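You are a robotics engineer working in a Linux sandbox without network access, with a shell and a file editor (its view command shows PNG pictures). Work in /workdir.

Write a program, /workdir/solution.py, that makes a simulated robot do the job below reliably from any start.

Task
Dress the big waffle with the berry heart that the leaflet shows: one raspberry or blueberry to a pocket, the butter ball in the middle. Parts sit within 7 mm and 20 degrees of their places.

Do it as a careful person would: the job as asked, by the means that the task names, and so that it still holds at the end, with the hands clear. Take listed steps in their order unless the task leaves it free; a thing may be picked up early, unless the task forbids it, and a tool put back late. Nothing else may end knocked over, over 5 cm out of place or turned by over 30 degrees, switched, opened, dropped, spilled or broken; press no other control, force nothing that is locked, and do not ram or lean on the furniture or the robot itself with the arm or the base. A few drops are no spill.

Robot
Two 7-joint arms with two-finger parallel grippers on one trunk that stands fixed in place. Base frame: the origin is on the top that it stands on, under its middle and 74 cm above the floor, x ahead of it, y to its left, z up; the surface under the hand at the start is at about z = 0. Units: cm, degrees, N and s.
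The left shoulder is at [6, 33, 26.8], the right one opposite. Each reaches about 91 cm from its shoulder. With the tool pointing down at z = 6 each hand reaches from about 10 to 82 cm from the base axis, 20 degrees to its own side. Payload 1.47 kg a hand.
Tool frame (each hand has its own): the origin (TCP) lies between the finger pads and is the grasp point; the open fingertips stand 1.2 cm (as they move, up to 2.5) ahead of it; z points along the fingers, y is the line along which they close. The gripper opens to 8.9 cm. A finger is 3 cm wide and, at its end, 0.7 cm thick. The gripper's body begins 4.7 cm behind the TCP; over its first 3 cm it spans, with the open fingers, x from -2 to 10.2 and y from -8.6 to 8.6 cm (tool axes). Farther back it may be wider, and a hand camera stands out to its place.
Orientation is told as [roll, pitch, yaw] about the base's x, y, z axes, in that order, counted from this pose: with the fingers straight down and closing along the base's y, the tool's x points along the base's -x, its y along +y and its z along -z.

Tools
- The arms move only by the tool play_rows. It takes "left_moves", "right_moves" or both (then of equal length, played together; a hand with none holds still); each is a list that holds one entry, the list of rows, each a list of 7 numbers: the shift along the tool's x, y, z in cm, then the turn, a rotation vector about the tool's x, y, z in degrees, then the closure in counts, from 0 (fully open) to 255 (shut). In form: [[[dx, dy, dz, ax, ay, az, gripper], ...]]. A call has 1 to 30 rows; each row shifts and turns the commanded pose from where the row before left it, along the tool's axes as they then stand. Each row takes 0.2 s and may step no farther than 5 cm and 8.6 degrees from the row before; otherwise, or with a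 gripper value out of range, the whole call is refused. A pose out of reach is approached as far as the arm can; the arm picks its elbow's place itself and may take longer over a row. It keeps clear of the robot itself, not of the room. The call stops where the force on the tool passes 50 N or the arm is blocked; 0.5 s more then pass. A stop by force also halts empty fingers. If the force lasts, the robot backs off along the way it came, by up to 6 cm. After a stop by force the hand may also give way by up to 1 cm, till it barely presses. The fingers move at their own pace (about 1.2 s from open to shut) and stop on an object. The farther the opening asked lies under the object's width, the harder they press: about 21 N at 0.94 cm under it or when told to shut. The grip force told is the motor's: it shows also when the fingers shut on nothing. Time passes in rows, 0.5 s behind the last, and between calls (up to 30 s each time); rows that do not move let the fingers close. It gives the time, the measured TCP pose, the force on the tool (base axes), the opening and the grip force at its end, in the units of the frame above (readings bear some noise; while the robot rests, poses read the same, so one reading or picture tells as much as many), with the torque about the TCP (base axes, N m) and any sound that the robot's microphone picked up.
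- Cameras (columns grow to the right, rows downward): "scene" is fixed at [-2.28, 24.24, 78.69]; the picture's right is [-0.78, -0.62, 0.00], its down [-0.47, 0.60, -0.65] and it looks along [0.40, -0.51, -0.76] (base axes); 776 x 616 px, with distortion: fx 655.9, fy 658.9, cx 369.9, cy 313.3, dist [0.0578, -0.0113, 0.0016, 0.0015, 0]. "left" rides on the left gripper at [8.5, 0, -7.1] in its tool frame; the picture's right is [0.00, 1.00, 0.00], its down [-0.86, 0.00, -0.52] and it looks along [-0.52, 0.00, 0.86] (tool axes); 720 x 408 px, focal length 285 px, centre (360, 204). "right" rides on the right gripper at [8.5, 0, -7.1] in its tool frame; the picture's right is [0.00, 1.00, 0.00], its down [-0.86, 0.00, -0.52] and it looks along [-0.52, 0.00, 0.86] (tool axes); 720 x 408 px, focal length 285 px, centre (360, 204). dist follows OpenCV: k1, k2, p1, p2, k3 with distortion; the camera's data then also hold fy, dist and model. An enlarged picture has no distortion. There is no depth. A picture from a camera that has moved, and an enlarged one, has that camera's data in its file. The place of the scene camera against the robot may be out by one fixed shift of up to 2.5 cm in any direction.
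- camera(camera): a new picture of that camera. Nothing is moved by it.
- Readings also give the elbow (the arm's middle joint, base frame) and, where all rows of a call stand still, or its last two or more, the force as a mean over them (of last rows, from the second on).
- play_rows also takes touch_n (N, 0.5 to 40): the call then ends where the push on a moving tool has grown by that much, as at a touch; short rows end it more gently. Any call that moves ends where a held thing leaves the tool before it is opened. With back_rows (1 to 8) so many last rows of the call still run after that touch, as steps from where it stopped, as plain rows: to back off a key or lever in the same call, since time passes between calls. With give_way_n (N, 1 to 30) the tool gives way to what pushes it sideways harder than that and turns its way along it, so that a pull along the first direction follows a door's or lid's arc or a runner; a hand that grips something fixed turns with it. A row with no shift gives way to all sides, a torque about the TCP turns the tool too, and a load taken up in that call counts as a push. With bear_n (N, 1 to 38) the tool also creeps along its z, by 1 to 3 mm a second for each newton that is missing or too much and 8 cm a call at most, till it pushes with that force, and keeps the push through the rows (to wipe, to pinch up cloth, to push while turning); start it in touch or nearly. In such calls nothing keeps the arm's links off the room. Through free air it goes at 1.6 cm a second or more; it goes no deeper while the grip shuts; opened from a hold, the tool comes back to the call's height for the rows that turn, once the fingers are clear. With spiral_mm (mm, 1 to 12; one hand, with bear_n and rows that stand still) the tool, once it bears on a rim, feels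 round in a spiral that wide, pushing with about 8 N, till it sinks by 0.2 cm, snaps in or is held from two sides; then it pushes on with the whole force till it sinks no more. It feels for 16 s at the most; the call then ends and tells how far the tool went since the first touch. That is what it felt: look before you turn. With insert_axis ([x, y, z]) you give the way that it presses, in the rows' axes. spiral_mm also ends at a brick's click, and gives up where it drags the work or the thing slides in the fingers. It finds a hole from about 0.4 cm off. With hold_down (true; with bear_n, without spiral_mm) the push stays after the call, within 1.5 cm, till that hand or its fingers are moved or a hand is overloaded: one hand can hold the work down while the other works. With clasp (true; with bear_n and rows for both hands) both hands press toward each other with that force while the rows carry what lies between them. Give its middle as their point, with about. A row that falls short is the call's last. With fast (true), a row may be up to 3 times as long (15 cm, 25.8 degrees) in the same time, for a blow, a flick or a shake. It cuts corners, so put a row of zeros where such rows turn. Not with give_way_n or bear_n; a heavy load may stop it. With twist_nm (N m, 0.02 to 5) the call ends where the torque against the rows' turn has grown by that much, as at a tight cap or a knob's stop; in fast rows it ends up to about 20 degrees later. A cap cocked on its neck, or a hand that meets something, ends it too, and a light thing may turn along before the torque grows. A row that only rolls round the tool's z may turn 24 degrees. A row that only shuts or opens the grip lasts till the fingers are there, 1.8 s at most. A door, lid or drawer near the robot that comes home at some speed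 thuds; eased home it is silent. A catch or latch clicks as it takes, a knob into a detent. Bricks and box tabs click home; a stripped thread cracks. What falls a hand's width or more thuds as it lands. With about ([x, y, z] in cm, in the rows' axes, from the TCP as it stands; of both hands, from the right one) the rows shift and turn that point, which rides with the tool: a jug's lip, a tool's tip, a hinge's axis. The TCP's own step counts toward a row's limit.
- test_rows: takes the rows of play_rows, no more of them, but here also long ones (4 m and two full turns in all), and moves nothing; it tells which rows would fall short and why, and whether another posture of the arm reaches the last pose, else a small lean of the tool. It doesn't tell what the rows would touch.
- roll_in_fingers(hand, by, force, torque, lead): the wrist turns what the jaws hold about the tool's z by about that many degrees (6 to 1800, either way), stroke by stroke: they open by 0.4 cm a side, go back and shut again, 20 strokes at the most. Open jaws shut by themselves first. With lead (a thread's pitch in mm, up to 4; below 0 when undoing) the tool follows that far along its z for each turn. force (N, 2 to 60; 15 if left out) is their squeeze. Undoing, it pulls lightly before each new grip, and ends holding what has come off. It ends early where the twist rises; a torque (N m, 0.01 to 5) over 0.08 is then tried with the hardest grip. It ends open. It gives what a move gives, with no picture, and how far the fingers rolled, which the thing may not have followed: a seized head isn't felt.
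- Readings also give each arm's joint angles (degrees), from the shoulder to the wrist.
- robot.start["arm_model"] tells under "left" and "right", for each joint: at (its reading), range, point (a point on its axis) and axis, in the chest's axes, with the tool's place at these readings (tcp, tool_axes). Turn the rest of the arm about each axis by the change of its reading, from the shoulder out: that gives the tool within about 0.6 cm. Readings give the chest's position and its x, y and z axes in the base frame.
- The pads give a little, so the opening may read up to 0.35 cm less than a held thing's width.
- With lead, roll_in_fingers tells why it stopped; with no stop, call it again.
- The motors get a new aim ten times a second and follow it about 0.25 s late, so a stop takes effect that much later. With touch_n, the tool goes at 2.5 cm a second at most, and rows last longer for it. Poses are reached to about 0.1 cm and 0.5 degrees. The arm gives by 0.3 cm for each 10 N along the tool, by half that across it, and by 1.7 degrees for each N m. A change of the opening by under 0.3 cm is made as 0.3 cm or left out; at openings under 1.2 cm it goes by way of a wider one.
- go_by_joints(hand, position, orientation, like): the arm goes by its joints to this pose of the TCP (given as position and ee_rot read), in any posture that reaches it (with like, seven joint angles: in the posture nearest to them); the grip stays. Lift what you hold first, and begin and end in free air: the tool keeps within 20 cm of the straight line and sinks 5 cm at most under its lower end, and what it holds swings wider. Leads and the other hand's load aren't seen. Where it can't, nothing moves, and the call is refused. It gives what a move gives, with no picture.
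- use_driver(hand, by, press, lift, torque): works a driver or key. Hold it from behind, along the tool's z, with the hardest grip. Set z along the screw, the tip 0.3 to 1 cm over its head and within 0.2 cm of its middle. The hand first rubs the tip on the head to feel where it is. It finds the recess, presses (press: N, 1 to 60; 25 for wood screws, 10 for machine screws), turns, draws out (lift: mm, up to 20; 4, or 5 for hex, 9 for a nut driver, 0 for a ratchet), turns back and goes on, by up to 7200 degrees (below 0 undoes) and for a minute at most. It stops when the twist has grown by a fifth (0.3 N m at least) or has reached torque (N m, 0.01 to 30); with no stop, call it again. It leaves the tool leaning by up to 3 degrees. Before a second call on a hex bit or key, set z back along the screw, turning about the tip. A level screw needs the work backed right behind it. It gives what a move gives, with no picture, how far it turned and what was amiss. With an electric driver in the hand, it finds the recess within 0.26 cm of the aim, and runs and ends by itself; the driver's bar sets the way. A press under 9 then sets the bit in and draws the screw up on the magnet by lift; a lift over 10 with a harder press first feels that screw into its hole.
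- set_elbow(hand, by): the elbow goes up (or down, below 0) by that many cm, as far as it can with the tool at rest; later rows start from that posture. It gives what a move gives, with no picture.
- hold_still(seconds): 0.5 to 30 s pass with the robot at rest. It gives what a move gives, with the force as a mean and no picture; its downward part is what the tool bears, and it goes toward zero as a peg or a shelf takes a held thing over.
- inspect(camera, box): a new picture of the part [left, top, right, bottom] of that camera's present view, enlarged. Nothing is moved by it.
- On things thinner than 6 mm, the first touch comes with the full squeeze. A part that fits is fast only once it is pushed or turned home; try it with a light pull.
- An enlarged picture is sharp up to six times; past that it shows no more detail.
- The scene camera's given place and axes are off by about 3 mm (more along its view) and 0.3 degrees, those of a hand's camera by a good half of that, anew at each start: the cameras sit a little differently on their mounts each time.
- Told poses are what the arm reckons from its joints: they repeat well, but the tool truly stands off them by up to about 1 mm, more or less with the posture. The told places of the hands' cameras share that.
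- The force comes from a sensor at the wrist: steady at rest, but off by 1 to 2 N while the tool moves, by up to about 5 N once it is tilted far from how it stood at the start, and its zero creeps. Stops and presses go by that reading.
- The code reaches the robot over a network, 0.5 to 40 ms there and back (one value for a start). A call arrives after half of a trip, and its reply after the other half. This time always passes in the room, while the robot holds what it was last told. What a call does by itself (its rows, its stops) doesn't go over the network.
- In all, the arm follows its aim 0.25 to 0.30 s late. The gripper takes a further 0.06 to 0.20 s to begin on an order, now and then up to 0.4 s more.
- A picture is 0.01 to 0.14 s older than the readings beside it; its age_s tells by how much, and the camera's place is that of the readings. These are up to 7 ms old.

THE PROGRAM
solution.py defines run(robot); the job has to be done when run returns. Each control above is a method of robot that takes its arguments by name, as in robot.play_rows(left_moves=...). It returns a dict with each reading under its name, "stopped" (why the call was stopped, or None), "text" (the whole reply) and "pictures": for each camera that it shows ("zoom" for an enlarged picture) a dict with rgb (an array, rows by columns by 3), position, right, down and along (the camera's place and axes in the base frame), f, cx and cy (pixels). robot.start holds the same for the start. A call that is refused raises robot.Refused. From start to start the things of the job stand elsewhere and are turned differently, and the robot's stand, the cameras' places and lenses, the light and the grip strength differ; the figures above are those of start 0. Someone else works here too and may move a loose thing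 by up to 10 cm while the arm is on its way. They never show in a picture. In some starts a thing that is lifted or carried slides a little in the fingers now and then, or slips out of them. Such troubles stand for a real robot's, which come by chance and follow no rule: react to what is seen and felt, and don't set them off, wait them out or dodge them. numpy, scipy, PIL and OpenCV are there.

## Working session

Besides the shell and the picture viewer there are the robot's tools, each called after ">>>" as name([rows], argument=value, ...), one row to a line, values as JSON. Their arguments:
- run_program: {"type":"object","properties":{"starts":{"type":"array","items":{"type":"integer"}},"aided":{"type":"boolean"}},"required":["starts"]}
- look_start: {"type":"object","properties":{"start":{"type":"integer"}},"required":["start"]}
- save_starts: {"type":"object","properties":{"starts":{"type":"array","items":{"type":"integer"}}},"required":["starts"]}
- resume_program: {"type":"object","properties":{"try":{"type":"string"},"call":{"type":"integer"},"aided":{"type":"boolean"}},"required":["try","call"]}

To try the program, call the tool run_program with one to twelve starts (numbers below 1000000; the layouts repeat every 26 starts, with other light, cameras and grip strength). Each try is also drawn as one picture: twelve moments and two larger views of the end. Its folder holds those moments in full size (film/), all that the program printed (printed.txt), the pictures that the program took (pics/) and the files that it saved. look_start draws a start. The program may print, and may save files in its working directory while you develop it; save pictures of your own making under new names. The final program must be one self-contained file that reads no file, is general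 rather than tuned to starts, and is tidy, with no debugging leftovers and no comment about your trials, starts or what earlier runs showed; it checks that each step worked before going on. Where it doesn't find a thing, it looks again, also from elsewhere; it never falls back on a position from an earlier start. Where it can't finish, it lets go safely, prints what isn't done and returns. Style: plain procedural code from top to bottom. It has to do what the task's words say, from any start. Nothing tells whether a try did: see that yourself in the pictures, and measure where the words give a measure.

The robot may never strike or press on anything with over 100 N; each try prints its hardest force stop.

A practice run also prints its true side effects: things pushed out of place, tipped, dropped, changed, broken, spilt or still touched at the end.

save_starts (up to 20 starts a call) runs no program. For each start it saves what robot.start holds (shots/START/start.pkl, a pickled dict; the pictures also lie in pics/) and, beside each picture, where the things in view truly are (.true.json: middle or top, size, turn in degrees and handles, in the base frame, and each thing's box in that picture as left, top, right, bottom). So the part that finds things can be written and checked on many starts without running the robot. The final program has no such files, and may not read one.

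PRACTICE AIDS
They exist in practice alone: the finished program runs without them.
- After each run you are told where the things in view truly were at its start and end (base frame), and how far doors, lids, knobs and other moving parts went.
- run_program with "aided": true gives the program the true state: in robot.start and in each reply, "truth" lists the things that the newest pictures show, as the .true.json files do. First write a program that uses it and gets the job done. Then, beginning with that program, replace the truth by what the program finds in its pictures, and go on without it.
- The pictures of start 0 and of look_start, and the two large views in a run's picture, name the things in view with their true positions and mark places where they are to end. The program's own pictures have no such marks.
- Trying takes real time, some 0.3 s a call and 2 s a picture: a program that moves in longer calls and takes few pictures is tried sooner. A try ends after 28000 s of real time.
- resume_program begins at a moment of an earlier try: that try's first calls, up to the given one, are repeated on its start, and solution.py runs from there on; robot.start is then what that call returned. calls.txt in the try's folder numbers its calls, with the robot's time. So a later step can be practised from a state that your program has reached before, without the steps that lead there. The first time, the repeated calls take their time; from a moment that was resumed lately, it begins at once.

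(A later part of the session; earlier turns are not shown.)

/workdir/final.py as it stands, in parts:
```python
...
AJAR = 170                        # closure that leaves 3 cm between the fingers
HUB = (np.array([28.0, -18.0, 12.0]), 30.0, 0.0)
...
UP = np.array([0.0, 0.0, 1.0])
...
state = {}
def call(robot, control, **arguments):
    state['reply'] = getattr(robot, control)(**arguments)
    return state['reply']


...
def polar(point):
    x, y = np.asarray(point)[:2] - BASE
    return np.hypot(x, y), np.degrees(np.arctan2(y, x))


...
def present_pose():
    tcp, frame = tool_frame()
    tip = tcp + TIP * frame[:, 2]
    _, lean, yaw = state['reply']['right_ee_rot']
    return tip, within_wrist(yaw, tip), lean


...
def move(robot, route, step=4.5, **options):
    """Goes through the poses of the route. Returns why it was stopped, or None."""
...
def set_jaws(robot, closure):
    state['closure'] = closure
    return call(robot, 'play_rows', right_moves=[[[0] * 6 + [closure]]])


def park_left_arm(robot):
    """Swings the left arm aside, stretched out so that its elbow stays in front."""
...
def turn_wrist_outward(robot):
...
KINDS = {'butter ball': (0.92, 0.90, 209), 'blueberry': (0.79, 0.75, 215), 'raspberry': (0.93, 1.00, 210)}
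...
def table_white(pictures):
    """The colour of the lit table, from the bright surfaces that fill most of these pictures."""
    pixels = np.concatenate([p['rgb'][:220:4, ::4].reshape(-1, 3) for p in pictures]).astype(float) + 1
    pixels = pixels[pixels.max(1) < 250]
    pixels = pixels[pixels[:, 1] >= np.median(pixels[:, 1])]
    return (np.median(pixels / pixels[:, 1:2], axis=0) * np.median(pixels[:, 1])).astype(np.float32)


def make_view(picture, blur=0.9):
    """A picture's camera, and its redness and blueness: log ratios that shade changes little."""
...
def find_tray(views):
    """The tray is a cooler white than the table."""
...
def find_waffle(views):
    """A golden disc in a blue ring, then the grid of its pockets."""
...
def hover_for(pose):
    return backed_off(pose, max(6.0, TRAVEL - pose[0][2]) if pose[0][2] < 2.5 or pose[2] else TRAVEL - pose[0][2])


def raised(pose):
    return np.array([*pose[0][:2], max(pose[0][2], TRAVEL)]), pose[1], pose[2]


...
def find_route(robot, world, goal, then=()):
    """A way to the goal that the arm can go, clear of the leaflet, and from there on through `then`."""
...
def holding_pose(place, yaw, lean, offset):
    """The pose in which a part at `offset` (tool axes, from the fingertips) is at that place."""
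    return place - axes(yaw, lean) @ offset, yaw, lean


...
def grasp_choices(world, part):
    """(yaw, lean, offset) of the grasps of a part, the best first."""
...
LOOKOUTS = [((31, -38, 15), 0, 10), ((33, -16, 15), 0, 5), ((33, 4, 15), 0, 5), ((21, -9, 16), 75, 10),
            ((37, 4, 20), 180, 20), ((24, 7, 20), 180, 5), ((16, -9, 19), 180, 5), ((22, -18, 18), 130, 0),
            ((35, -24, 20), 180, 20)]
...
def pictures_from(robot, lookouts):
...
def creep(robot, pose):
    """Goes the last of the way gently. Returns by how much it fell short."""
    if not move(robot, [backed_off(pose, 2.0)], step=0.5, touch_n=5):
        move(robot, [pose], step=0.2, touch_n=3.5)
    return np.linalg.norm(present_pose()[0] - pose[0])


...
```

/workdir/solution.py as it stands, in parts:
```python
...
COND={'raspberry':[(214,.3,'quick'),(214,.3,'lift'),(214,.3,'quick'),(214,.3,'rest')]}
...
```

>>> run_program(starts=[2,120,115], aided=true)

```text
start 2: the program ran to its end; ended at 591 s after 399 calls; force stops 0; side effects: heart raspberry broken; heart raspberry broken; heart raspberry broken; heart raspberry broken; heart raspberry broken; picture: runs/028_start2/film.png
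truly, at the start (base frame, cm): raspberry middle [35.0, -14.0, 1.0], turned -152.0 degrees; raspberry middle [40.2, -6.0, 1.4], turned -115.0 degrees; raspberry middle [34.1, -4.5, 1.4], turned -30.0 degrees; blueberry middle [40.2, 1.0, 1.2], turned -23.0 degrees; raspberry middle [26.9, -6.1, 1.4], turned -104.0 degrees; blueberry middle [50.5, 1.4, 1.2], turned -105.0 degrees; raspberry middle [14.7, -13.3, 1.0], turned 118.0 degrees; raspberry middle [51.1, -23.3, 1.0], turned -69.0 degrees; blueberry middle [8.0, -11.4, 0.8], turned -150.0 degrees; butter ball middle [52.1, -8.0, 1.3], turned -162.0 degrees; blueberry middle [44.4, -5.3, 1.2], turned -70.0 degrees; raspberry middle [18.0, -23.4, 1.0], turned 117.0 degrees; raspberry middle [46.8, -15.5, 1.0], turned -58.0 degrees; blueberry middle [30.1, -2.6, 1.2], turned -31.0 degrees; raspberry middle [10.2, -3.5, 1.0], turned 146.0 degrees; raspberry middle [19.5, -13.6, 1.0], turned 12.0 degrees
truly, at the end (base frame, cm): raspberry middle [35.0, -13.9, 1.0], turned -136.0 degrees; raspberry middle [40.2, -6.0, 1.4], turned -112.0 degrees; raspberry middle [30.6, 2.8, 1.4], turned -14.0 degrees; blueberry middle [40.2, 1.0, 1.2], turned -23.0 degrees; raspberry middle [26.7, -5.8, 1.4], turned -86.0 degrees; blueberry middle [50.5, 1.4, 1.2], turned -105.0 degrees; raspberry middle [14.6, -13.4, 1.0], turned 150.0 degrees; raspberry middle [51.1, -23.3, 1.0], turned -69.0 degrees; blueberry middle [8.0, -11.4, 0.8], turned -150.0 degrees; butter ball middle [52.1, -8.0, 1.3], turned -162.0 degrees; blueberry middle [44.4, -5.3, 1.2], turned -70.0 degrees; raspberry middle [18.0, -23.4, 1.0], turned 117.0 degrees; raspberry middle [46.9, -15.4, 1.0], turned -48.0 degrees; blueberry middle [30.1, -2.6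, 1.2], turned -31.0 degrees; raspberry middle [10.3, -3.4, 1.0], turned 174.0 degrees; raspberry middle [19.5, -13.7, 1.0], turned 35.0 degrees

start 120: the program ran to its end; ended at 457 s after 303 calls; force stops 0; side effects: heart raspberry broken; heart raspberry broken; heart raspberry broken; picture: runs/028_start120/film.png
truly, at the start (base frame, cm): raspberry middle [11.2, 1.2, 1.0], turned 84.0 degrees; raspberry middle [50.3, 8.5, 1.4], turned 112.0 degrees; raspberry middle [50.2, -11.1, 1.0], turned 173.0 degrees; blueberry middle [51.1, 2.2, 1.2], turned -127.0 degrees; raspberry middle [30.4, -4.3, 1.0], turned -115.0 degrees; blueberry middle [46.6, 6.1, 1.2], turned 146.0 degrees; raspberry middle [44.5, 2.4, 1.4], turned -176.0 degrees; raspberry middle [17.4, 10.7, 1.0], turned -64.0 degrees; blueberry middle [25.0, 11.8, 1.2], turned -106.0 degrees; butter ball middle [52.0, -3.1, 0.9], turned 85.0 degrees; blueberry middle [46.8, -5.1, 0.8], turned 57.0 degrees; raspberry middle [37.0, -3.7, 1.0], turned -132.0 degrees; raspberry middle [14.2, -10.8, 1.0], turned 107.0 degrees; blueberry middle [26.1, 7.6, 1.2], turned 106.0 degrees; raspberry middle [41.9, -2.9, 1.0], turned 65.0 degrees; raspberry middle [42.5, 8.8, 1.4], turned 8.0 degrees
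truly, at the end (base frame, cm): raspberry middle [11.3, 1.1, 1.0], turned 104.0 degrees; raspberry middle [50.3, 8.5, 1.4], turned 112.0 degrees; raspberry middle [50.2, -11.1, 1.0], turned 173.0 degrees; blueberry middle [51.1, 2.2, 1.2], turned -127.0 degrees; raspberry middle [30.3, -4.4, 1.0], turned -92.0 degrees; blueberry middle [46.6, 6.1, 1.2], turned 146.0 degrees; raspberry middle [44.5, 2.4, 1.4], turned -176.0 degrees; raspberry middle [11.4, 5.3, 1.0], turned -60.0 degrees; blueberry middle [25.0, 11.8, 1.2], turned -106.0 degrees; butter ball middle [52.0, -3.1, 0.9], turned 85.0 degrees; blueberry middle [46.8, -5.1, 0.8], turned 57.0 degrees; raspberry middle [37.2, -3.6, 1.0], turned -110.0 degrees; raspberry middle [14.3, -10.7, 1.0], turned 139.0 degrees; blueberry middle [26.1, 7.6, 1.2], turned 106.0 degrees; raspberry middle [41.9, -2.8, 1.0], turned 69.0 degrees; raspberry middle [42.5, 8.8, 1.4], turned 8.0 degrees

start 115: the program ran to its end; ended at 359 s after 242 calls; force stops 0; side effects: heart raspberry broken; heart raspberry broken; heart raspberry broken; heart raspberry broken; heart raspberry broken; picture: runs/028_start115/film.png
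truly, at the start (base frame, cm): raspberry middle [25.5, -6.1, 1.4], turned -11.0 degrees; raspberry middle [39.1, -6.4, 1.4], turned -116.0 degrees; raspberry middle [40.3, -2.7, 1.4], turned -2.0 degrees; blueberry middle [26.6, -1.5, 1.2], turned 93.0 degrees; raspberry middle [13.2, -3.1, 1.0], turned 128.0 degrees; blueberry middle [44.9, -2.7, 1.2], turned -54.0 degrees; raspberry middle [14.7, -24.1, 1.0], turned 4.0 degrees; raspberry middle [9.2, -20.4, 1.0], turned -98.0 degrees; blueberry middle [36.6, -21.2, 0.8], turned 80.0 degrees; butter ball middle [40.4, -12.7, 1.3], turned -100.0 degrees; blueberry middle [14.9, -30.8, 0.8], turned 30.0 degrees; raspberry middle [19.8, -3.0, 1.4], turned 39.0 degrees; raspberry middle [0.4, -16.2, 1.0], turned -41.0 degrees; blueberry middle [29.4, -17.9, 0.8], turned -1.0 degrees; raspberry middle [46.5, -25.7, 1.0], turned 26.0 degrees; raspberry middle [40.7, -18.9, 1.0], turned -89.0 degrees
truly, at the end (base frame, cm): raspberry middle [25.6, -6.1, 1.4], turned -9.0 degrees; raspberry middle [39.2, -6.4, 1.4], turned -97.0 degrees; raspberry middle [40.1, -2.8, 1.4], turned 16.0 degrees; blueberry middle [26.6, -1.5, 1.2], turned 93.0 degrees; raspberry middle [13.1, -3.1, 1.0], turned 129.0 degrees; blueberry middle [44.9, -2.7, 1.2], turned -54.0 degrees; raspberry middle [14.7, -24.1, 1.0], turned 4.0 degrees; raspberry middle [9.2, -20.4, 1.0], turned -98.0 degrees; blueberry middle [36.6, -21.2, 0.8], turned 80.0 degrees; butter ball middle [40.4, -12.7, 1.3], turned -100.0 degrees; blueberry middle [14.9, -30.8, 0.8], turned 30.0 degrees; raspberry middle [23.0, -3.0, 1.3], turned 39.0 degrees; raspberry middle [0.4, -16.2, 1.0], turned -41.0 degrees; blueberry middle [29.4, -17.9, 0.8], turned -1.0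 degrees; raspberry middle [46.5, -25.6, 1.0], turned 30.0 degrees; raspberry middle [40.7, -18.9, 1.0], turned -73.0 degrees
```

```bash
cd /workdir && for d in runs/028*; do echo $d; sort $d/log.txt; done
```

```text
runs/028_start115
rasp 214 0.3 lift table 1.51/1.5/0.3 1.47/1.7/1.4 1.47/0.2/0.5 1.51/0.0/0.7 1.45/0.9/0.3 1.47/1.3/0.8 1.47/1.2/0.8 1.47/1.7/1.4 1.47/1.3/0.6 1.51/1.0/0.6 1.47/2.0/1.5 2.25/1.1/0.0@1.45 1.45/0.2/0.1
rasp 214 0.3 lift tray 1.55/4.4/4.5 1.60/3.2/3.2 1.55/4.9/4.5 1.55/3.4/3.8 1.55/3.1/3.0 1.55/3.0/2.5 1.55/2.5/2.2 1.55/3.0/2.9 1.51/2.5/2.5 1.51/3.0/2.4 1.51/3.3/3.0 1.51/2.9/2.8 1.55/3.0/2.7 1.55/3.1/3.6 1.55/3.1/3.0 1.55/2.3/2.9
rasp 214 0.3 quick table 1.55/4.2/4.5 1.55/3.3/3.2 1.60/3.3/2.9 1.55/3.9/4.5 1.55/2.6/3.1 1.51/2.2/2.9 1.55/3.5/3.2 2.04/1.4/0.0@1.45 1.45/0.1/0.0
rasp 214 0.3 quick tray 1.47/0.3/1.3 2.12/1.1/0.1@1.45 1.45/0.0/0.0
rasp 214 0.3 quick tray 1.55/4.7/4.4 1.55/3.5/3.3 1.55/2.8/3.6 1.91/0.8/0.1@1.45 1.45/0.0/0.1
rasp 214 0.3 rest table 1.20/0.1/0.0@1.45S 1.45/0.1/0.1 1.45/0.0/0.0
runs/028_start120
rasp 214 0.3 lift table 1.65/4.7/4.8 1.55/5.0/4.9 1.60/2.7/2.9 1.52/3.6/3.4 1.52/3.5/2.8 1.55/3.0/3.2 1.55/2.8/2.6 1.55/3.4/3.3 1.55/3.1/3.6 1.60/2.7/3.1 1.55/3.9/4.3 1.55/4.3/3.6 1.55/3.0/2.3 1.55/2.5/3.3 1.55/2.6/2.4 1.52/2.4/2.2
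rasp 214 0.3 lift table 1.65/5.6/5.8 1.60/5.5/5.3 1.60/6.1/5.9 1.60/3.4/3.3 1.55/6.3/5.2 1.60/3.6/3.8 1.55/3.9/4.1 1.55/2.7/2.5 1.60/3.9/3.9 1.55/4.1/4.1 1.60/3.4/3.5 1.55/5.7/3.5 1.55/2.3/3.1 1.52/2.6/2.6 1.48/1.8/2.3 2.35/0.7/0.5@1.40
rasp 214 0.3 quick table 1.60/4.3/4.5 1.55/2.2/2.5 1.55/2.4/3.0 1.55/3.1/2.4 1.55/2.7/2.4 1.55/2.4/2.9 1.55/2.6/2.5 1.55/3.0/2.5 1.60/2.9/3.4 1.55/3.9/4.0 1.55/2.6/3.2 1.60/3.6/3.2 1.60/3.2/3.1 1.52/3.4/3.2 1.52/2.9/2.8 1.52/2.4/2.3
rasp 214 0.3 quick table 1.60/4.4/4.5 1.55/5.1/5.2 1.60/3.3/3.9 1.60/4.0/3.1 1.52/1.6/2.3 1.52/2.5/2.2 1.48/1.7/2.4 2.15/0.8/0.1@1.45 1.45/0.0/0.0
rasp 214 0.3 quick table 1.65/4.9/5.1 1.60/5.0/5.2 1.60/2.9/3.2 1.65/1.1/0.2@1.45 1.45/0.1/0.0
rasp 214 0.3 rest table 1.45/0.0/0.2 1.45/0.0/0.1 1.45/0.1/0.1
runs/028_start2
rasp 214 0.3 lift table 1.56/4.3/4.6 1.56/2.5/2.6 1.52/2.7/2.2 1.56/2.4/3.2 1.56/2.4/2.8 1.56/2.6/2.9 1.52/2.6/2.4 1.56/2.6/3.0 1.56/3.2/3.1 1.60/2.9/2.9 1.60/3.1/3.8 1.52/2.7/1.4@1.81S 1.41/0.1/0.2
rasp 214 0.3 lift tray 1.56/4.9/3.7 1.56/3.4/3.0 1.56/2.8/2.7 1.52/2.6/3.0 1.56/2.7/2.8 1.56/3.2/3.1 1.60/3.1/2.3 1.60/2.8/2.9 1.60/3.3/3.4 1.44/7.6/1.8S 1.52/0.1/0.2
rasp 214 0.3 quick table 1.56/3.8/3.9 1.56/2.9/2.9 1.56/3.2/2.8 1.56/2.3/2.8 1.56/2.6/2.2 1.56/2.8/2.8 1.56/2.6/2.7 1.56/2.4/2.3 1.60/3.3/3.5 1.60/3.2/3.1 1.52/0.3/0.1
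rasp 214 0.3 quick table 1.56/4.0/4.3 1.56/2.5/3.7 1.60/3.0/2.5 1.60/3.4/3.1 1.52/3.8/3.2 1.52/3.4/3.1 1.52/2.8/2.4 1.52/2.1/2.4 1.48/2.1/1.9 1.88/1.3/0.1@1.41 1.41/0.1/0.0
rasp 214 0.3 quick table 1.60/3.7/3.7 1.60/3.0/3.4 1.56/3.4/4.0 1.56/2.9/3.1 1.56/2.9/2.8 1.60/3.1/3.0 1.60/2.9/3.2 1.52/3.2/3.4 1.56/3.6/3.5 1.56/3.2/3.1 1.56/3.3/3.4 1.56/2.9/2.8 1.56/2.4/2.5 1.52/2.2/1.8 1.52/2.2/2.0 1.48/2.9/2.1
rasp 214 0.3 quick tray 1.48/0.0/0.1 1.48/0.0/0.1 1.48/0.0/0.1
rasp 214 0.3 rest table 1.56/4.7/4.4 1.56/2.9/3.6 1.52/2.5/2.0 1.52/2.5/2.6 1.52/2.4/3.0 1.56/3.5/2.6 1.56/3.1/2.6 1.60/2.8/3.4 1.60/2.9/2.8 1.56/4.5/4.5 1.56/3.2/3.1 1.56/2.0/2.7 1.52/2.6/2.3 1.52/2.7/3.4 1.56/3.6/3.3 1.56/3.2/2.9
rasp 214 0.3 rest tray 1.60/3.9/3.5 1.60/3.5/2.9 1.63/0.0/1.8@1.52S 1.48/1.7/1.6 1.31/16.8/1.0@2.07S 1.48/0.0/0.0
```

```bash
cd /workdir && cat final.py > solution.py; cat >> solution.py <<'E'

def run(robot):
    state.update(reply=robot.start, closure=AJAR)
    out=open('log.txt','w')
    def P(*a): print(*a,file=out,flush=True)
    park_left_arm(robot); turn_wrist_outward(robot)
    move(robot,[HUB])
    def sweep(name,g,rng):
        L=[]
        for w in rng:
            set_jaws(robot,w)
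            r=call(robot,'play_rows',right_moves=[[[0.06*(-1)**len(L),0,0,0,0,0,g]]])
            r2=call(robot,'hold_still',seconds=0.5)
            L.append('%d:%.2f/%.1f>%.2f/%.1f'%(w,r['right_opening'],r['right_grip_force'],r2['right_opening'],r2['right_grip_force']))
        P(name,g,' '.join(L))
    sweep('free',216,range(100,200,6))
    for c,g in (((40.7,-18.9,1.0),216),((46.5,-25.7,1.0),216),((13.2,-3.1,1.0),217),((29.4,-17.9,.75),216)):
        c=np.array(c)
        set_jaws(robot,AJAR)
        pose=(c-[0,0,.3],0 if c[2]<.9 else 45 if c[0]<41 else -45,0)
        move(robot,[raised(present_pose()),raised(pose)])
        creep(robot,pose)
        sweep(str(c),g,range(196,110,-4))
        set_jaws(robot,AJAR)
    move(robot,[raised(present_pose())])
E
```

```text
(no output)
```

>>> run_program(starts=[115], aided=true)

```text
start 115: the program ran to its end; ended at 434 s after 345 calls; force stops 0; side effects: heart raspberry broken; heart raspberry broken; picture: runs/029_start115/film.png
truly, at the start (base frame, cm): raspberry middle [25.5, -6.1, 1.4], turned -11.0 degrees; raspberry middle [39.1, -6.4, 1.4], turned -116.0 degrees; raspberry middle [40.3, -2.7, 1.4], turned -2.0 degrees; blueberry middle [26.6, -1.5, 1.2], turned 93.0 degrees; raspberry middle [13.2, -3.1, 1.0], turned 128.0 degrees; blueberry middle [44.9, -2.7, 1.2], turned -54.0 degrees; raspberry middle [14.7, -24.1, 1.0], turned 4.0 degrees; raspberry middle [9.2, -20.4, 1.0], turned -98.0 degrees; blueberry middle [36.6, -21.2, 0.8], turned 80.0 degrees; butter ball middle [40.4, -12.7, 1.3], turned -100.0 degrees; blueberry middle [14.9, -30.8, 0.8], turned 30.0 degrees; raspberry middle [19.8, -3.0, 1.4], turned 39.0 degrees; raspberry middle [0.4, -16.2, 1.0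], turned -41.0 degrees; blueberry middle [29.4, -17.9, 0.8], turned -1.0 degrees; raspberry middle [46.5, -25.7, 1.0], turned 26.0 degrees; raspberry middle [40.7, -18.9, 1.0], turned -89.0 degrees
truly, at the end (base frame, cm): raspberry middle [25.5, -6.1, 1.4], turned -11.0 degrees; raspberry middle [39.1, -6.4, 1.4], turned -116.0 degrees; raspberry middle [40.3, -2.7, 1.4], turned -2.0 degrees; blueberry middle [26.6, -1.5, 1.2], turned 93.0 degrees; raspberry middle [13.2, -3.3, 1.0], turned 128.0 degrees; blueberry middle [44.9, -2.7, 1.2], turned -54.0 degrees; raspberry middle [14.7, -24.1, 1.0], turned 4.0 degrees; raspberry middle [9.2, -20.4, 1.0], turned -98.0 degrees; blueberry middle [36.6, -21.2, 0.8], turned 80.0 degrees; butter ball middle [40.4, -12.7, 1.3], turned -100.0 degrees; blueberry middle [14.9, -30.8, 0.8], turned 30.0 degrees; raspberry middle [19.8, -3.0, 1.4], turned 39.0 degrees; raspberry middle [0.4, -16.2, 1.0], turned -41.0 degrees; blueberry middle [29.3, -17.9, 0.8], turned 0.0 degrees; raspberry middle [46.5, -25.6, 1.0], turned 27.0 degrees; raspberry middle [40.6, -24.2, 1.0], turned -112.0 degrees
```

```bash
cd /workdir && cat runs/029*/log.txt
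```

```text
free 216 100:1.36/0.1>1.36/0.0 106:1.36/0.0>1.36/0.1 112:1.36/0.1>1.36/0.1 118:1.36/0.0>1.36/0.1 124:1.36/0.1>1.36/0.0 130:1.36/0.0>1.36/0.0 136:1.36/0.0>1.36/0.1 142:1.36/0.1>1.36/0.0 148:1.36/0.0>1.36/0.0 154:1.36/0.0>1.36/0.0 160:1.36/0.0>1.36/0.0 166:1.36/0.1>1.36/0.1 172:1.36/0.0>1.36/0.1 178:1.36/0.0>1.36/0.0 184:1.36/0.1>1.36/0.0 190:1.36/0.1>1.36/0.1 196:1.36/0.1>1.36/0.1
[ 40.7 -18.9   1. ] 216 196:1.36/0.0>1.36/0.2 192:1.36/0.0>1.36/0.1 188:1.36/0.0>1.36/0.1 184:1.36/0.0>1.36/0.1 180:1.36/0.0>1.36/0.0 176:1.36/0.1>1.36/0.1 172:1.36/0.1>1.36/0.1 168:1.36/0.1>1.36/0.1 164:1.36/0.1>1.36/0.0 160:1.36/0.1>1.36/0.0 156:1.36/0.1>1.36/0.0 152:1.36/0.0>1.36/0.0 148:1.36/0.2>1.36/0.0 144:1.36/0.1>1.36/0.2 140:1.36/0.0>1.36/0.0 136:1.36/0.2>1.36/0.0 132:1.36/0.0>1.36/0.1 128:1.36/0.0>1.36/0.0 124:1.36/0.0>1.36/0.1 120:1.36/0.1>1.36/0.1 116:1.36/0.0>1.36/0.1 112:1.36/0.0>1.36/0.0
[ 46.5 -25.7   1. ] 216 196:1.45/6.0>1.99/0.8 192:1.41/1.3>1.41/0.8 188:1.41/0.9>1.41/0.7 184:1.36/1.4>1.36/1.6 180:1.41/0.7>1.41/0.8 176:1.41/0.7>1.41/0.6 172:1.36/1.7>1.36/1.0 168:1.41/1.0>1.41/0.9 164:1.41/0.0>1.41/0.2 160:1.36/1.1>1.36/1.4 156:1.41/0.7>1.41/0.7 152:1.41/0.9>1.41/0.4 148:1.36/1.6>1.36/1.8 144:1.41/0.9>1.41/1.1 140:1.41/0.5>1.41/0.5 136:1.36/1.6>1.41/1.4 132:1.41/0.6>1.41/0.8 128:1.45/0.3>1.45/1.0 124:1.36/1.4>1.41/1.2 120:1.41/0.7>1.41/0.5 116:1.45/1.1>1.45/0.1 112:1.36/1.3>1.41/1.2
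[13.2 -3.1  1. ] 217 196:1.32/12.8>1.32/0.1 192:1.32/0.1>1.32/0.1 188:1.32/0.1>1.32/0.1 184:1.32/0.0>1.32/0.1 180:1.32/0.0>1.32/0.0 176:1.32/0.0>1.32/0.1 172:1.32/0.1>1.32/0.0 168:1.32/0.1>1.32/0.0 164:1.32/0.1>1.32/0.0 160:1.32/0.0>1.32/0.1 156:1.32/0.1>1.32/0.1 152:1.32/0.2>1.32/0.0 148:1.32/0.1>1.32/0.0 144:1.32/0.1>1.32/0.0 140:1.32/0.0>1.32/0.0 136:1.32/0.2>1.32/0.0 132:1.32/0.1>1.32/0.1 128:1.32/0.0>1.32/0.0 124:1.32/0.1>1.32/0.0 120:1.32/0.1>1.32/0.1 116:1.32/0.0>1.32/0.3 112:1.32/0.0>1.32/0.0
[ 29.4  -17.9    0.75] 216 196:1.51/3.6>1.51/4.3 192:1.51/4.4>1.51/5.1 188:1.51/5.7>1.51/5.9 184:1.51/5.3>1.51/5.7 180:1.51/6.7>1.51/6.5 176:1.47/6.8>1.47/6.7 172:1.51/3.7>1.51/3.8 168:1.51/6.1>1.51/5.7 164:1.51/5.4>1.51/5.8 160:1.51/5.5>1.51/5.3 156:1.51/5.6>1.51/6.2 152:1.51/6.3>1.51/6.2 148:1.47/6.2>1.47/6.2 144:1.51/3.8>1.51/3.5 140:1.51/5.6>1.51/5.2 136:1.51/5.2>1.51/5.6 132:1.51/6.0>1.51/6.0 128:1.47/6.4>1.47/6.1 124:1.51/3.7>1.51/3.9 120:1.51/6.0>1.51/6.4 116:1.47/6.4>1.47/6.3 112:1.51/3.5>1.51/4.2
```

```bash
cd /workdir && cat > grip1.py <<'E'

def run(robot):
    state.update(reply=robot.start, closure=AJAR)
    out=open('log.txt','w')
    def P(*a): print(*a,file=out,flush=True)
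    T={tuple(t['centre']):t for t in robot.start['truth']}
    park_left_arm(robot); turn_wrist_outward(robot)
    move(robot,[HUB])
    pics=pictures_from(robot,LOOKOUTS[:3]); state['mount']=np.zeros(6); state['white']=table_white(pics)
    views=[make_view(p) for p in pics]
    w=find_waffle(views)
    world={'waffle':w,'tray':find_tray(views),'leaflet':w+[19.3,13,-w[2]],'clutter':np.zeros((0,3)),
           'parts':[{'kind':t['name'],'at':np.array(t['centre']),'axis':UP,'yaw':t['yaw']} for t in T.values() if t['name'] in KINDS]}
    n={k:int(abs(w[0]*1000))%7 for k in KINDS}
    for part in world['parts']:
        k=part['kind']
        if k not in COND or not 15<polar(part['at'])[0]<53: continue
        for yaw,lean,off in [c for c in grasp_choices(world,part) if c[1]==0][:4]:
            pose=holding_pose(part['at'],yaw,lean,off); route=find_route(robot,world,hover_for(pose),[pose])
            if route: break
        else: continue
        state['closure']=AJAR; move(robot,route)
        now=[u for u in robot.camera(camera='right')['truth'] if u['name']==k and np.linalg.norm(part['at']-u['centre'])<0.3]
        if not now or creep(robot,pose)>0.3:
            move(robot,[hover_for(pose)]); continue
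        seq=COND[k][n[k]%len(COND[k])]; n[k]+=1; L=[]
        def note(r): L.append('%.2f/%.1f'%(r['right_opening'],r['right_grip_force'])+('S' if r['stopped'] else ''))
        for g in seq: note(set_jaws(robot,g))
        L.append('|')
        note(call(robot,'play_rows',right_moves=[[[0,0,-.3,0,0,0,g]]*2+[[0]*6+[g]]*5]))
        note(call(robot,'play_rows',right_moves=[[[0]*6+[g]]*25+[[0,0,.25,0,0,0,g]]*2]))
        set_jaws(robot,AJAR); move(robot,[hover_for(pose)])
        P(k[:4],seq,'rel %3.0f'%((yaw-part['yaw'])%180),' '.join(L))
    move(robot,[raised(present_pose())])
E
cat final.py > solution.py; echo "COND={'raspberry':[(206,),(208,),(210,)],'blueberry':[(212,),(214,)],'butter ball':[(208,)]}" >> solution.py; cat grip1.py >> solution.py
```

```text
(no output)
```

>>> run_program(starts=[115,120,2,104], aided=true)

```text
start 115: the program ran to its end; ended at 287 s after 159 calls; force stops 0; side effects: heart raspberry broken; heart raspberry broken; heart blueberry broken; heart raspberry broken; picture: runs/030_start115/film.png
truly, at the start (base frame, cm): raspberry middle [25.5, -6.1, 1.4], turned -11.0 degrees; raspberry middle [39.1, -6.4, 1.4], turned -116.0 degrees; raspberry middle [40.3, -2.7, 1.4], turned -2.0 degrees; blueberry middle [26.6, -1.5, 1.2], turned 93.0 degrees; raspberry middle [13.2, -3.1, 1.0], turned 128.0 degrees; blueberry middle [44.9, -2.7, 1.2], turned -54.0 degrees; raspberry middle [14.7, -24.1, 1.0], turned 4.0 degrees; raspberry middle [9.2, -20.4, 1.0], turned -98.0 degrees; blueberry middle [36.6, -21.2, 0.8], turned 80.0 degrees; butter ball middle [40.4, -12.7, 1.3], turned -100.0 degrees; blueberry middle [14.9, -30.8, 0.8], turned 30.0 degrees; raspberry middle [19.8, -3.0, 1.4], turned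 39.0 degrees; raspberry middle [0.4, -16.2, 1.0], turned -41.0 degrees; blueberry middle [29.4, -17.9, 0.8], turned -1.0 degrees; raspberry middle [46.5, -25.7, 1.0], turned 26.0 degrees; raspberry middle [40.7, -18.9, 1.0], turned -89.0 degrees
truly, at the end (base frame, cm): raspberry middle [25.5, -6.1, 1.4], turned -10.0 degrees; raspberry middle [39.1, -6.5, 1.4], turned -116.0 degrees; raspberry middle [40.3, -2.8, 1.4], turned -3.0 degrees; blueberry middle [26.6, -1.5, 1.2], turned 89.0 degrees; raspberry middle [13.2, -3.1, 1.0], turned 127.0 degrees; blueberry middle [44.9, -2.7, 1.2], turned -54.0 degrees; raspberry middle [14.7, -24.1, 1.0], turned 4.0 degrees; raspberry middle [9.2, -20.4, 1.0], turned -98.0 degrees; blueberry middle [36.6, -21.1, 0.8], turned 84.0 degrees; butter ball middle [40.4, -12.7, 1.3], turned -99.0 degrees; blueberry middle [14.9, -30.8, 0.8], turned 30.0 degrees; raspberry middle [19.8, -3.0, 1.4], turned 39.0 degrees; raspberry middle [0.4, -16.1, 1.0], turned -40.0 degrees; blueberry middle [29.4, -17.9, 0.8], turned 0.0 degrees; raspberry middle [46.4, -25.7, 1.0], turned 25.0 degrees; raspberry middle [40.7, -18.9, 1.0], turned -90.0 degrees

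start 120: the program ran to its end; ended at 248 s after 139 calls; force stops 0; side effects: heart raspberry broken; heart raspberry broken; heart blueberry broken; picture: runs/030_start120/film.png
truly, at the start (base frame, cm): raspberry middle [11.2, 1.2, 1.0], turned 84.0 degrees; raspberry middle [50.3, 8.5, 1.4], turned 112.0 degrees; raspberry middle [50.2, -11.1, 1.0], turned 173.0 degrees; blueberry middle [51.1, 2.2, 1.2], turned -127.0 degrees; raspberry middle [30.4, -4.3, 1.0], turned -115.0 degrees; blueberry middle [46.6, 6.1, 1.2], turned 146.0 degrees; raspberry middle [44.5, 2.4, 1.4], turned -176.0 degrees; raspberry middle [17.4, 10.7, 1.0], turned -64.0 degrees; blueberry middle [25.0, 11.8, 1.2], turned -106.0 degrees; butter ball middle [52.0, -3.1, 0.9], turned 85.0 degrees; blueberry middle [46.8, -5.1, 0.8], turned 57.0 degrees; raspberry middle [37.0, -3.7, 1.0], turned -132.0 degrees; raspberry middle [14.2, -10.8, 1.0], turned 107.0 degrees; blueberry middle [26.1, 7.6, 1.2], turned 106.0 degrees; raspberry middle [41.9, -2.9, 1.0], turned 65.0 degrees; raspberry middle [42.5, 8.8, 1.4], turned 8.0 degrees
truly, at the end (base frame, cm): raspberry middle [11.2, 1.2, 1.0], turned 84.0 degrees; raspberry middle [50.3, 8.5, 1.4], turned 112.0 degrees; raspberry middle [50.3, -11.0, 1.0], turned 176.0 degrees; blueberry middle [51.1, 2.2, 1.2], turned -127.0 degrees; raspberry middle [30.4, -4.2, 1.0], turned -114.0 degrees; blueberry middle [46.6, 6.1, 1.2], turned 146.0 degrees; raspberry middle [44.5, 2.4, 1.4], turned -176.0 degrees; raspberry middle [17.4, 10.7, 1.0], turned -66.0 degrees; blueberry middle [25.0, 11.8, 1.2], turned -107.0 degrees; butter ball middle [52.0, -3.1, 0.9], turned 85.0 degrees; blueberry middle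 [46.8, -5.1, 0.8], turned 55.0 degrees; raspberry middle [37.0, -3.7, 1.0], turned -134.0 degrees; raspberry middle [14.2, -10.7, 1.0], turned 109.0 degrees; blueberry middle [26.1, 7.6, 1.2], turned 105.0 degrees; raspberry middle [41.9, -2.9, 1.0], turned 66.0 degrees; raspberry middle [42.5, 8.8, 1.4], turned 8.0 degrees

start 2: the program ran to its end; ended at 323 s after 183 calls; force stops 0; side effects: heart blueberry broken; heart raspberry broken; heart blueberry broken; heart raspberry broken; picture: runs/030_start2/film.png
truly, at the start (base frame, cm): raspberry middle [35.0, -14.0, 1.0], turned -152.0 degrees; raspberry middle [40.2, -6.0, 1.4], turned -115.0 degrees; raspberry middle [34.1, -4.5, 1.4], turned -30.0 degrees; blueberry middle [40.2, 1.0, 1.2], turned -23.0 degrees; raspberry middle [26.9, -6.1, 1.4], turned -104.0 degrees; blueberry middle [50.5, 1.4, 1.2], turned -105.0 degrees; raspberry middle [14.7, -13.3, 1.0], turned 118.0 degrees; raspberry middle [51.1, -23.3, 1.0], turned -69.0 degrees; blueberry middle [8.0, -11.4, 0.8], turned -150.0 degrees; butter ball middle [52.1, -8.0, 1.3], turned -162.0 degrees; blueberry middle [44.4, -5.3, 1.2], turned -70.0 degrees; raspberry middle [18.0, -23.4, 1.0], turned 117.0 degrees; raspberry middle [46.8, -15.5, 1.0], turned -58.0 degrees; blueberry middle [30.1, -2.6, 1.2], turned -31.0 degrees; raspberry middle [10.2, -3.5, 1.0], turned 146.0 degrees; raspberry middle [19.5, -13.6, 1.0], turned 12.0 degrees
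truly, at the end (base frame, cm): raspberry middle [35.0, -13.9, 1.0], turned -151.0 degrees; raspberry middle [40.2, -6.0, 1.4], turned -115.0 degrees; raspberry middle [34.1, -4.5, 1.4], turned -30.0 degrees; blueberry middle [40.2, 1.0, 1.2], turned -23.0 degrees; raspberry middle [26.9, -6.1, 1.4], turned -105.0 degrees; blueberry middle [50.5, 1.4, 1.2], turned -105.0 degrees; raspberry middle [14.7, -13.4, 1.0], turned 120.0 degrees; raspberry middle [51.2, -23.3, 1.0], turned -69.0 degrees; blueberry middle [8.0, -11.4, 0.8], turned -150.0 degrees; butter ball middle [52.1, -8.0, 1.3], turned -161.0 degrees; blueberry middle [44.4, -5.3, 1.2], turned -68.0 degrees; raspberry middle [17.9, -23.4, 1.0], turned 117.0 degrees; raspberry middle [46.8, -15.4, 1.0], turned -59.0 degrees; blueberry middle [30.1, -2.6, 1.2], turned -29.0 degrees; raspberry middle [10.2, -3.5, 1.0], turned 146.0 degrees; raspberry middle [19.5, -13.6, 1.0], turned 11.0 degrees

start 104: the program ran to its end; ended at 325 s after 181 calls; force stops 0; side effects: heart blueberry broken; picture: runs/030_start104/film.png
truly, at the start (base frame, cm): raspberry middle [30.7, -9.3, 1.4], turned -169.0 degrees; raspberry middle [36.4, -7.5, 1.4], turned 130.0 degrees; raspberry middle [43.9, -12.8, 1.4], turned -148.0 degrees; blueberry middle [47.8, -25.8, 0.8], turned 51.0 degrees; raspberry middle [19.2, -30.5, 1.0], turned 38.0 degrees; blueberry middle [11.4, -0.7, 0.8], turned 92.0 degrees; raspberry middle [37.4, -25.5, 1.0], turned 162.0 degrees; raspberry middle [50.5, -31.7, 1.0], turned 103.0 degrees; blueberry middle [30.1, -15.8, 1.2], turned 19.0 degrees; butter ball middle [50.1, -8.4, 1.3], turned 136.0 degrees; blueberry middle [41.4, -25.2, 0.8], turned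 12.0 degrees; raspberry middle [26.2, -17.5, 1.4], turned 85.0 degrees; raspberry middle [16.9, -9.0, 1.0], turned 85.0 degrees; blueberry middle [40.3, -12.3, 1.2], turned -44.0 degrees; raspberry middle [30.2, -24.3, 1.0], turned 12.0 degrees; raspberry middle [50.5, -12.8, 1.4], turned -162.0 degrees
truly, at the end (base frame, cm): raspberry middle [30.7, -9.3, 1.4], turned -170.0 degrees; raspberry middle [36.4, -7.5, 1.4], turned 132.0 degrees; raspberry middle [43.9, -12.8, 1.4], turned -147.0 degrees; blueberry middle [47.8, -25.8, 0.8], turned 51.0 degrees; raspberry middle [19.2, -30.5, 1.0], turned 38.0 degrees; blueberry middle [11.3, -0.7, 0.8], turned 93.0 degrees; raspberry middle [37.4, -25.5, 1.0], turned 164.0 degrees; raspberry middle [50.5, -31.7, 1.0], turned 103.0 degrees; blueberry middle [30.1, -15.8, 1.2], turned 19.0 degrees; butter ball middle [50.1, -8.4, 1.3], turned 137.0 degrees; blueberry middle [41.4, -25.2, 0.8], turned 12.0 degrees; raspberry middle [26.1, -17.5, 1.4], turned 83.0 degrees; raspberry middle [16.9, -9.1, 1.0], turned 83.0 degrees; blueberry middle [40.3, -12.3, 1.2], turned -43.0 degrees; raspberry middle [30.2, -24.3, 1.0], turned 11.0 degrees; raspberry middle [50.5, -12.8, 1.4], turned -161.0 degrees
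```

```bash
cd /workdir && for d in runs/030*; do echo $d; sort $d/log.txt; done
```

```text
runs/030_start104
blue (212,) rel 124 1.59/3.8 | 1.59/3.3 1.59/3.4
blue (212,) rel 135 1.57/0.2S | 1.48/0.1 1.48/0.1
blue (214,) rel  15 1.59/3.0 | 1.59/3.7 1.59/3.4
blue (214,) rel  92 1.59/3.3 | 1.59/3.2 1.59/3.0
blue (214,) rel  94 1.59/4.0 | 1.59/4.0 1.59/3.2
butt (208,) rel  43 1.80/3.4 | 1.80/3.5 1.80/3.4
rasp (206,) rel  49 1.77/2.2 | 1.77/2.2 1.77/2.6
rasp (206,) rel 143 1.77/0.6 | 1.77/0.9 1.80/0.6
rasp (206,) rel 150 1.77/1.2 | 1.77/1.8 1.77/1.8
rasp (208,) rel 116 1.77/2.8 | 1.77/2.2 1.77/2.7
rasp (208,) rel 156 1.71/3.6 | 1.68/2.7 1.68/3.8
rasp (208,) rel 177 1.71/2.4 | 1.71/2.3 1.71/2.5
rasp (210,) rel   1 1.68/2.5 | 1.68/2.8 1.68/2.8
rasp (210,) rel  71 1.65/1.7 | 1.65/1.6 1.65/1.3
rasp (210,) rel 138 1.71/4.0 | 1.71/3.2 1.71/3.2
runs/030_start115
blue (212,) rel  62 2.39/0.6S | 1.47/0.1 1.47/0.0
blue (212,) rel 154 1.60/1.8 | 1.60/2.1 1.60/2.5
blue (214,) rel  76 1.51/5.2 | 1.51/0.4S 1.51/1.4
blue (214,) rel 174 1.55/3.7 | 1.55/3.7 1.55/4.4
butt (208,) rel  11 1.81/3.4 | 1.81/4.0 1.81/3.4
rasp (206,) rel  66 1.76/1.1 | 1.76/1.1 1.76/0.9
rasp (206,) rel  95 1.76/0.1S | 1.76/0.1 1.76/0.1
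rasp (206,) rel 131 1.64/12.2 | 1.68/0.1S 1.68/0.1
rasp (208,) rel  44 1.72/3.4 | 1.72/2.9 1.72/3.3
rasp (208,) rel 178 1.68/0.1S | 1.68/0.0 1.68/0.0
rasp (210,) rel  68 1.68/3.3 | 1.68/3.6 1.68/3.7
rasp (210,) rel 134 1.95/0.5S | 1.60/1.3 1.60/1.6
rasp (210,) rel 155 1.68/3.6 | 1.68/3.7 1.68/3.8
runs/030_start120
blue (212,) rel  63 1.48/0.1S | 1.48/0.1 1.48/0.0
blue (212,) rel  98 1.60/2.6 | 1.60/1.9 1.60/1.9
blue (214,) rel  97 1.55/4.1 | 1.55/4.4 1.55/4.6
rasp (206,) rel  38 1.75/0.8 | 1.75/1.3 1.75/0.9
rasp (206,) rel  57 1.80/1.9 | 1.80/2.5 1.80/1.6
rasp (206,) rel  84 2.00/0.5S | 1.73/0.0 1.73/0.0
rasp (208,) rel  34 1.73/2.0 | 1.73/1.4 1.73/2.1
rasp (208,) rel  80 1.73/3.5 | 1.73/3.5 1.73/2.7
rasp (208,) rel 153 1.73/6.5 | 2.55/0.1S 1.60/0.0
rasp (210,) rel  90 1.65/4.6 | 2.08/1.1S 1.65/1.5
rasp (210,) rel 100 1.68/4.9 | 1.65/4.0 1.65/3.6
runs/030_start2
blue (212,) rel   8 1.60/2.4 | 1.60/2.9 1.60/2.6
blue (212,) rel 130 1.52/0.1S | 1.52/0.0 1.52/0.0
blue (214,) rel  46 1.60/3.3 | 1.60/2.9 1.60/3.5
blue (214,) rel 173 1.27/21.1 | 1.44/0.0S 1.44/0.0
butt (208,) rel 145 1.77/2.3 | 1.77/2.1 1.77/2.5
rasp (206,) rel   0 1.77/0.9 | 1.77/1.3 1.77/1.2
rasp (206,) rel  51 1.77/0.1S | 1.77/0.1 1.77/0.1
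rasp (206,) rel  56 1.63/13.1 | 2.03/1.0S 1.73/0.0
rasp (208,) rel  12 1.77/2.2 | 1.77/2.6 1.77/2.3
rasp (208,) rel  96 1.77/1.8 | 1.77/2.2 1.77/2.3
rasp (208,) rel 125 1.77/2.1 | 1.77/2.0 1.77/2.4
rasp (208,) rel 133 1.77/2.8 | 1.77/2.9 1.77/2.7
rasp (210,) rel  21 1.67/3.4 | 1.67/3.2 1.67/3.7
rasp (210,) rel  38 1.67/3.3 | 1.67/2.9 1.67/3.1
rasp (210,) rel 108 1.63/3.0 | 1.63/3.0 1.63/2.5
```

```bash
cd /workdir && python3 - <<'E'
s=open('grip1.py').read()
s=s.replace("        for yaw,lean,off in [c","        seq,bite=COND[k][n[k]%len(COND[k])]\n        for yaw,lean,off in [c")
s=s.replace("            pose=holding_pose(part['at'],yaw,lean,off);","            off=np.array([off[0],0,-bite]); pose=holding_pose(part['at'],yaw,lean,off);")
s=s.replace("        seq=COND[k][n[k]%len(COND[k])]; n[k]+=1; L=[]","        n[k]+=1; L=[]")
s=s.replace("P(k[:4],seq,'rel %3.0f'%((yaw-part['yaw'])%180),","P(k[:4],seq,bite,off[0],'tray' if part['at'][2]>1.1 else 'tabl',")
open('grip1.py','w').write(s)
E
cat final.py > solution.py; echo "COND={'raspberry':[((208,),.8),((210,),.8)],'blueberry':[((212,),.6),((214,),.6)],'butter ball':[((208,),.7)]}" >> solution.py; cat grip1.py >> solution.py
```

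```text
(no output)
```

>>> run_program(starts=[115,2], aided=true)

```text
start 115: the program ran to its end; ended at 291 s after 159 calls; force stops 0; side effects: heart raspberry broken; heart raspberry broken; picture: runs/031_start115/film.png
truly, at the start (base frame, cm): raspberry middle [25.5, -6.1, 1.4], turned -11.0 degrees; raspberry middle [39.1, -6.4, 1.4], turned -116.0 degrees; raspberry middle [40.3, -2.7, 1.4], turned -2.0 degrees; blueberry middle [26.6, -1.5, 1.2], turned 93.0 degrees; raspberry middle [13.2, -3.1, 1.0], turned 128.0 degrees; blueberry middle [44.9, -2.7, 1.2], turned -54.0 degrees; raspberry middle [14.7, -24.1, 1.0], turned 4.0 degrees; raspberry middle [9.2, -20.4, 1.0], turned -98.0 degrees; blueberry middle [36.6, -21.2, 0.8], turned 80.0 degrees; butter ball middle [40.4, -12.7, 1.3], turned -100.0 degrees; blueberry middle [14.9, -30.8, 0.8], turned 30.0 degrees; raspberry middle [19.8, -3.0, 1.4], turned 39.0 degrees; raspberry middle [0.4, -16.2, 1.0], turned -41.0 degrees; blueberry middle [29.4, -17.9, 0.8], turned -1.0 degrees; raspberry middle [46.5, -25.7, 1.0], turned 26.0 degrees; raspberry middle [40.7, -18.9, 1.0], turned -89.0 degrees
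truly, at the end (base frame, cm): raspberry middle [25.6, -6.1, 1.4], turned -9.0 degrees; raspberry middle [39.0, -6.4, 1.4], turned -116.0 degrees; raspberry middle [40.3, -2.8, 1.4], turned -2.0 degrees; blueberry middle [26.6, -1.5, 1.2], turned 89.0 degrees; raspberry middle [13.2, -3.1, 1.0], turned 124.0 degrees; blueberry middle [44.9, -2.8, 1.2], turned -54.0 degrees; raspberry middle [14.7, -24.1, 1.0], turned 4.0 degrees; raspberry middle [9.2, -20.4, 1.0], turned -98.0 degrees; blueberry middle [36.5, -21.2, 0.8], turned 80.0 degrees; butter ball middle [40.4, -12.7, 1.3], turned -99.0 degrees; blueberry middle [14.9, -30.8, 0.8], turned 30.0 degrees; raspberry middle [19.8, -3.0, 1.4], turned 38.0 degrees; raspberry middle [0.4, -16.2, 1.0], turned -40.0 degrees; blueberry middle [29.4, -17.8, 0.8], turned 1.0 degrees; raspberry middle [46.4, -25.7, 1.0], turned 24.0 degrees; raspberry middle [40.7, -18.9, 1.0], turned -92.0 degrees

start 2: the program ran to its end; ended at 306 s after 173 calls; force stops 0; side effects: heart raspberry broken; heart raspberry broken; picture: runs/031_start2/film.png
truly, at the start (base frame, cm): raspberry middle [35.0, -14.0, 1.0], turned -152.0 degrees; raspberry middle [40.2, -6.0, 1.4], turned -115.0 degrees; raspberry middle [34.1, -4.5, 1.4], turned -30.0 degrees; blueberry middle [40.2, 1.0, 1.2], turned -23.0 degrees; raspberry middle [26.9, -6.1, 1.4], turned -104.0 degrees; blueberry middle [50.5, 1.4, 1.2], turned -105.0 degrees; raspberry middle [14.7, -13.3, 1.0], turned 118.0 degrees; raspberry middle [51.1, -23.3, 1.0], turned -69.0 degrees; blueberry middle [8.0, -11.4, 0.8], turned -150.0 degrees; butter ball middle [52.1, -8.0, 1.3], turned -162.0 degrees; blueberry middle [44.4, -5.3, 1.2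], turned -70.0 degrees; raspberry middle [18.0, -23.4, 1.0], turned 117.0 degrees; raspberry middle [46.8, -15.5, 1.0], turned -58.0 degrees; blueberry middle [30.1, -2.6, 1.2], turned -31.0 degrees; raspberry middle [10.2, -3.5, 1.0], turned 146.0 degrees; raspberry middle [19.5, -13.6, 1.0], turned 12.0 degrees
truly, at the end (base frame, cm): raspberry middle [35.0, -14.0, 1.0], turned -151.0 degrees; raspberry middle [40.2, -6.0, 1.4], turned -114.0 degrees; raspberry middle [34.1, -4.5, 1.4], turned -30.0 degrees; blueberry middle [40.2, 1.0, 1.2], turned -24.0 degrees; raspberry middle [26.9, -6.1, 1.4], turned -104.0 degrees; blueberry middle [50.5, 1.4, 1.2], turned -105.0 degrees; raspberry middle [14.7, -13.3, 1.0], turned 120.0 degrees; raspberry middle [51.1, -23.2, 1.0], turned -69.0 degrees; blueberry middle [8.1, -11.4, 0.8], turned -150.0 degrees; butter ball middle [47.1, -4.2, 1.3], turned -162.0 degrees; blueberry middle [44.4, -5.3, 1.2], turned -70.0 degrees; raspberry middle [18.0, -23.3, 1.0], turned 115.0 degrees; raspberry middle [46.8, -15.5, 1.0], turned -60.0 degrees; blueberry middle [30.1, -2.6, 1.2], turned -30.0 degrees; raspberry middle [10.1, -3.5, 1.0], turned 146.0 degrees; raspberry middle [19.5, -13.6, 1.0], turned 11.0 degrees
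```

```bash
cd /workdir && for d in runs/031*; do echo $d; sort $d/log.txt; done
```

```text
runs/031_start115
blue (212,) 0.6 -0.8 tray 1.60/1.0S | 1.47/0.1 1.47/0.0
blue (212,) 0.6 0.0 tabl 2.31/1.2S | 1.47/0.0 1.47/0.8
blue (214,) 0.6 0.0 tabl 1.55/3.5 | 1.55/3.6 1.55/3.6
blue (214,) 0.6 0.0 tray 1.60/4.1 | 1.60/4.1 1.60/4.6
butt (208,) 0.7 0.8 tray 1.81/3.4 | 1.81/4.1 1.81/4.3
rasp (208,) 0.8 -0.8 tabl 1.76/2.1 | 1.76/2.6 1.76/2.3
rasp (208,) 0.8 0.0 tray 1.68/3.5 | 1.68/3.3 1.68/3.2
rasp (208,) 0.8 0.0 tray 1.85/0.0S | 1.51/0.0 1.51/0.1
rasp (208,) 0.8 0.8 tray 1.76/2.2 | 1.76/2.1 1.76/2.4
rasp (210,) 0.8 0.0 tabl 1.60/10.8 | 1.72/1.1S 1.60/1.2
rasp (210,) 0.8 0.0 tabl 1.64/7.7 | 2.44/0.5S 1.60/0.0
rasp (210,) 0.8 0.0 tabl 1.68/4.0 | 1.64/3.0 1.64/3.3
rasp (210,) 0.8 0.0 tray 1.72/3.1 | 1.72/3.5 1.72/3.2
runs/031_start2
blue (212,) 0.6 0.0 tray 1.60/2.4 | 1.60/2.7 1.60/2.5
blue (212,) 0.6 0.0 tray 1.96/1.3S | 1.52/0.0 1.52/0.0
blue (214,) 0.6 0.0 tabl 1.60/3.7 | 1.60/3.8 1.60/4.7
rasp (208,) 0.8 0.0 tabl 1.67/1.4 | 1.67/1.6 1.67/0.9
rasp (208,) 0.8 0.0 tabl 1.73/1.2 | 1.73/1.8 1.73/1.8
rasp (208,) 0.8 0.0 tabl 1.77/2.1 | 1.77/1.9 1.77/2.2
rasp (208,) 0.8 0.0 tabl 1.77/2.7 | 1.77/2.6 1.77/1.8
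rasp (208,) 0.8 0.0 tray 1.67/1.2 | 1.67/1.2 1.67/1.5
rasp (210,) 0.8 0.0 tabl 1.63/2.8 | 1.52/0.0S 1.52/0.0
rasp (210,) 0.8 0.0 tabl 1.67/3.3 | 1.67/3.3 1.67/3.3
rasp (210,) 0.8 0.0 tabl 1.73/3.3 | 1.73/3.4 1.73/2.9
rasp (210,) 0.8 0.0 tray 1.52/0.1 | 1.81/1.3S 1.60/0.2
rasp (210,) 0.8 0.0 tray 1.67/2.2 | 1.67/2.0 1.67/2.3
```

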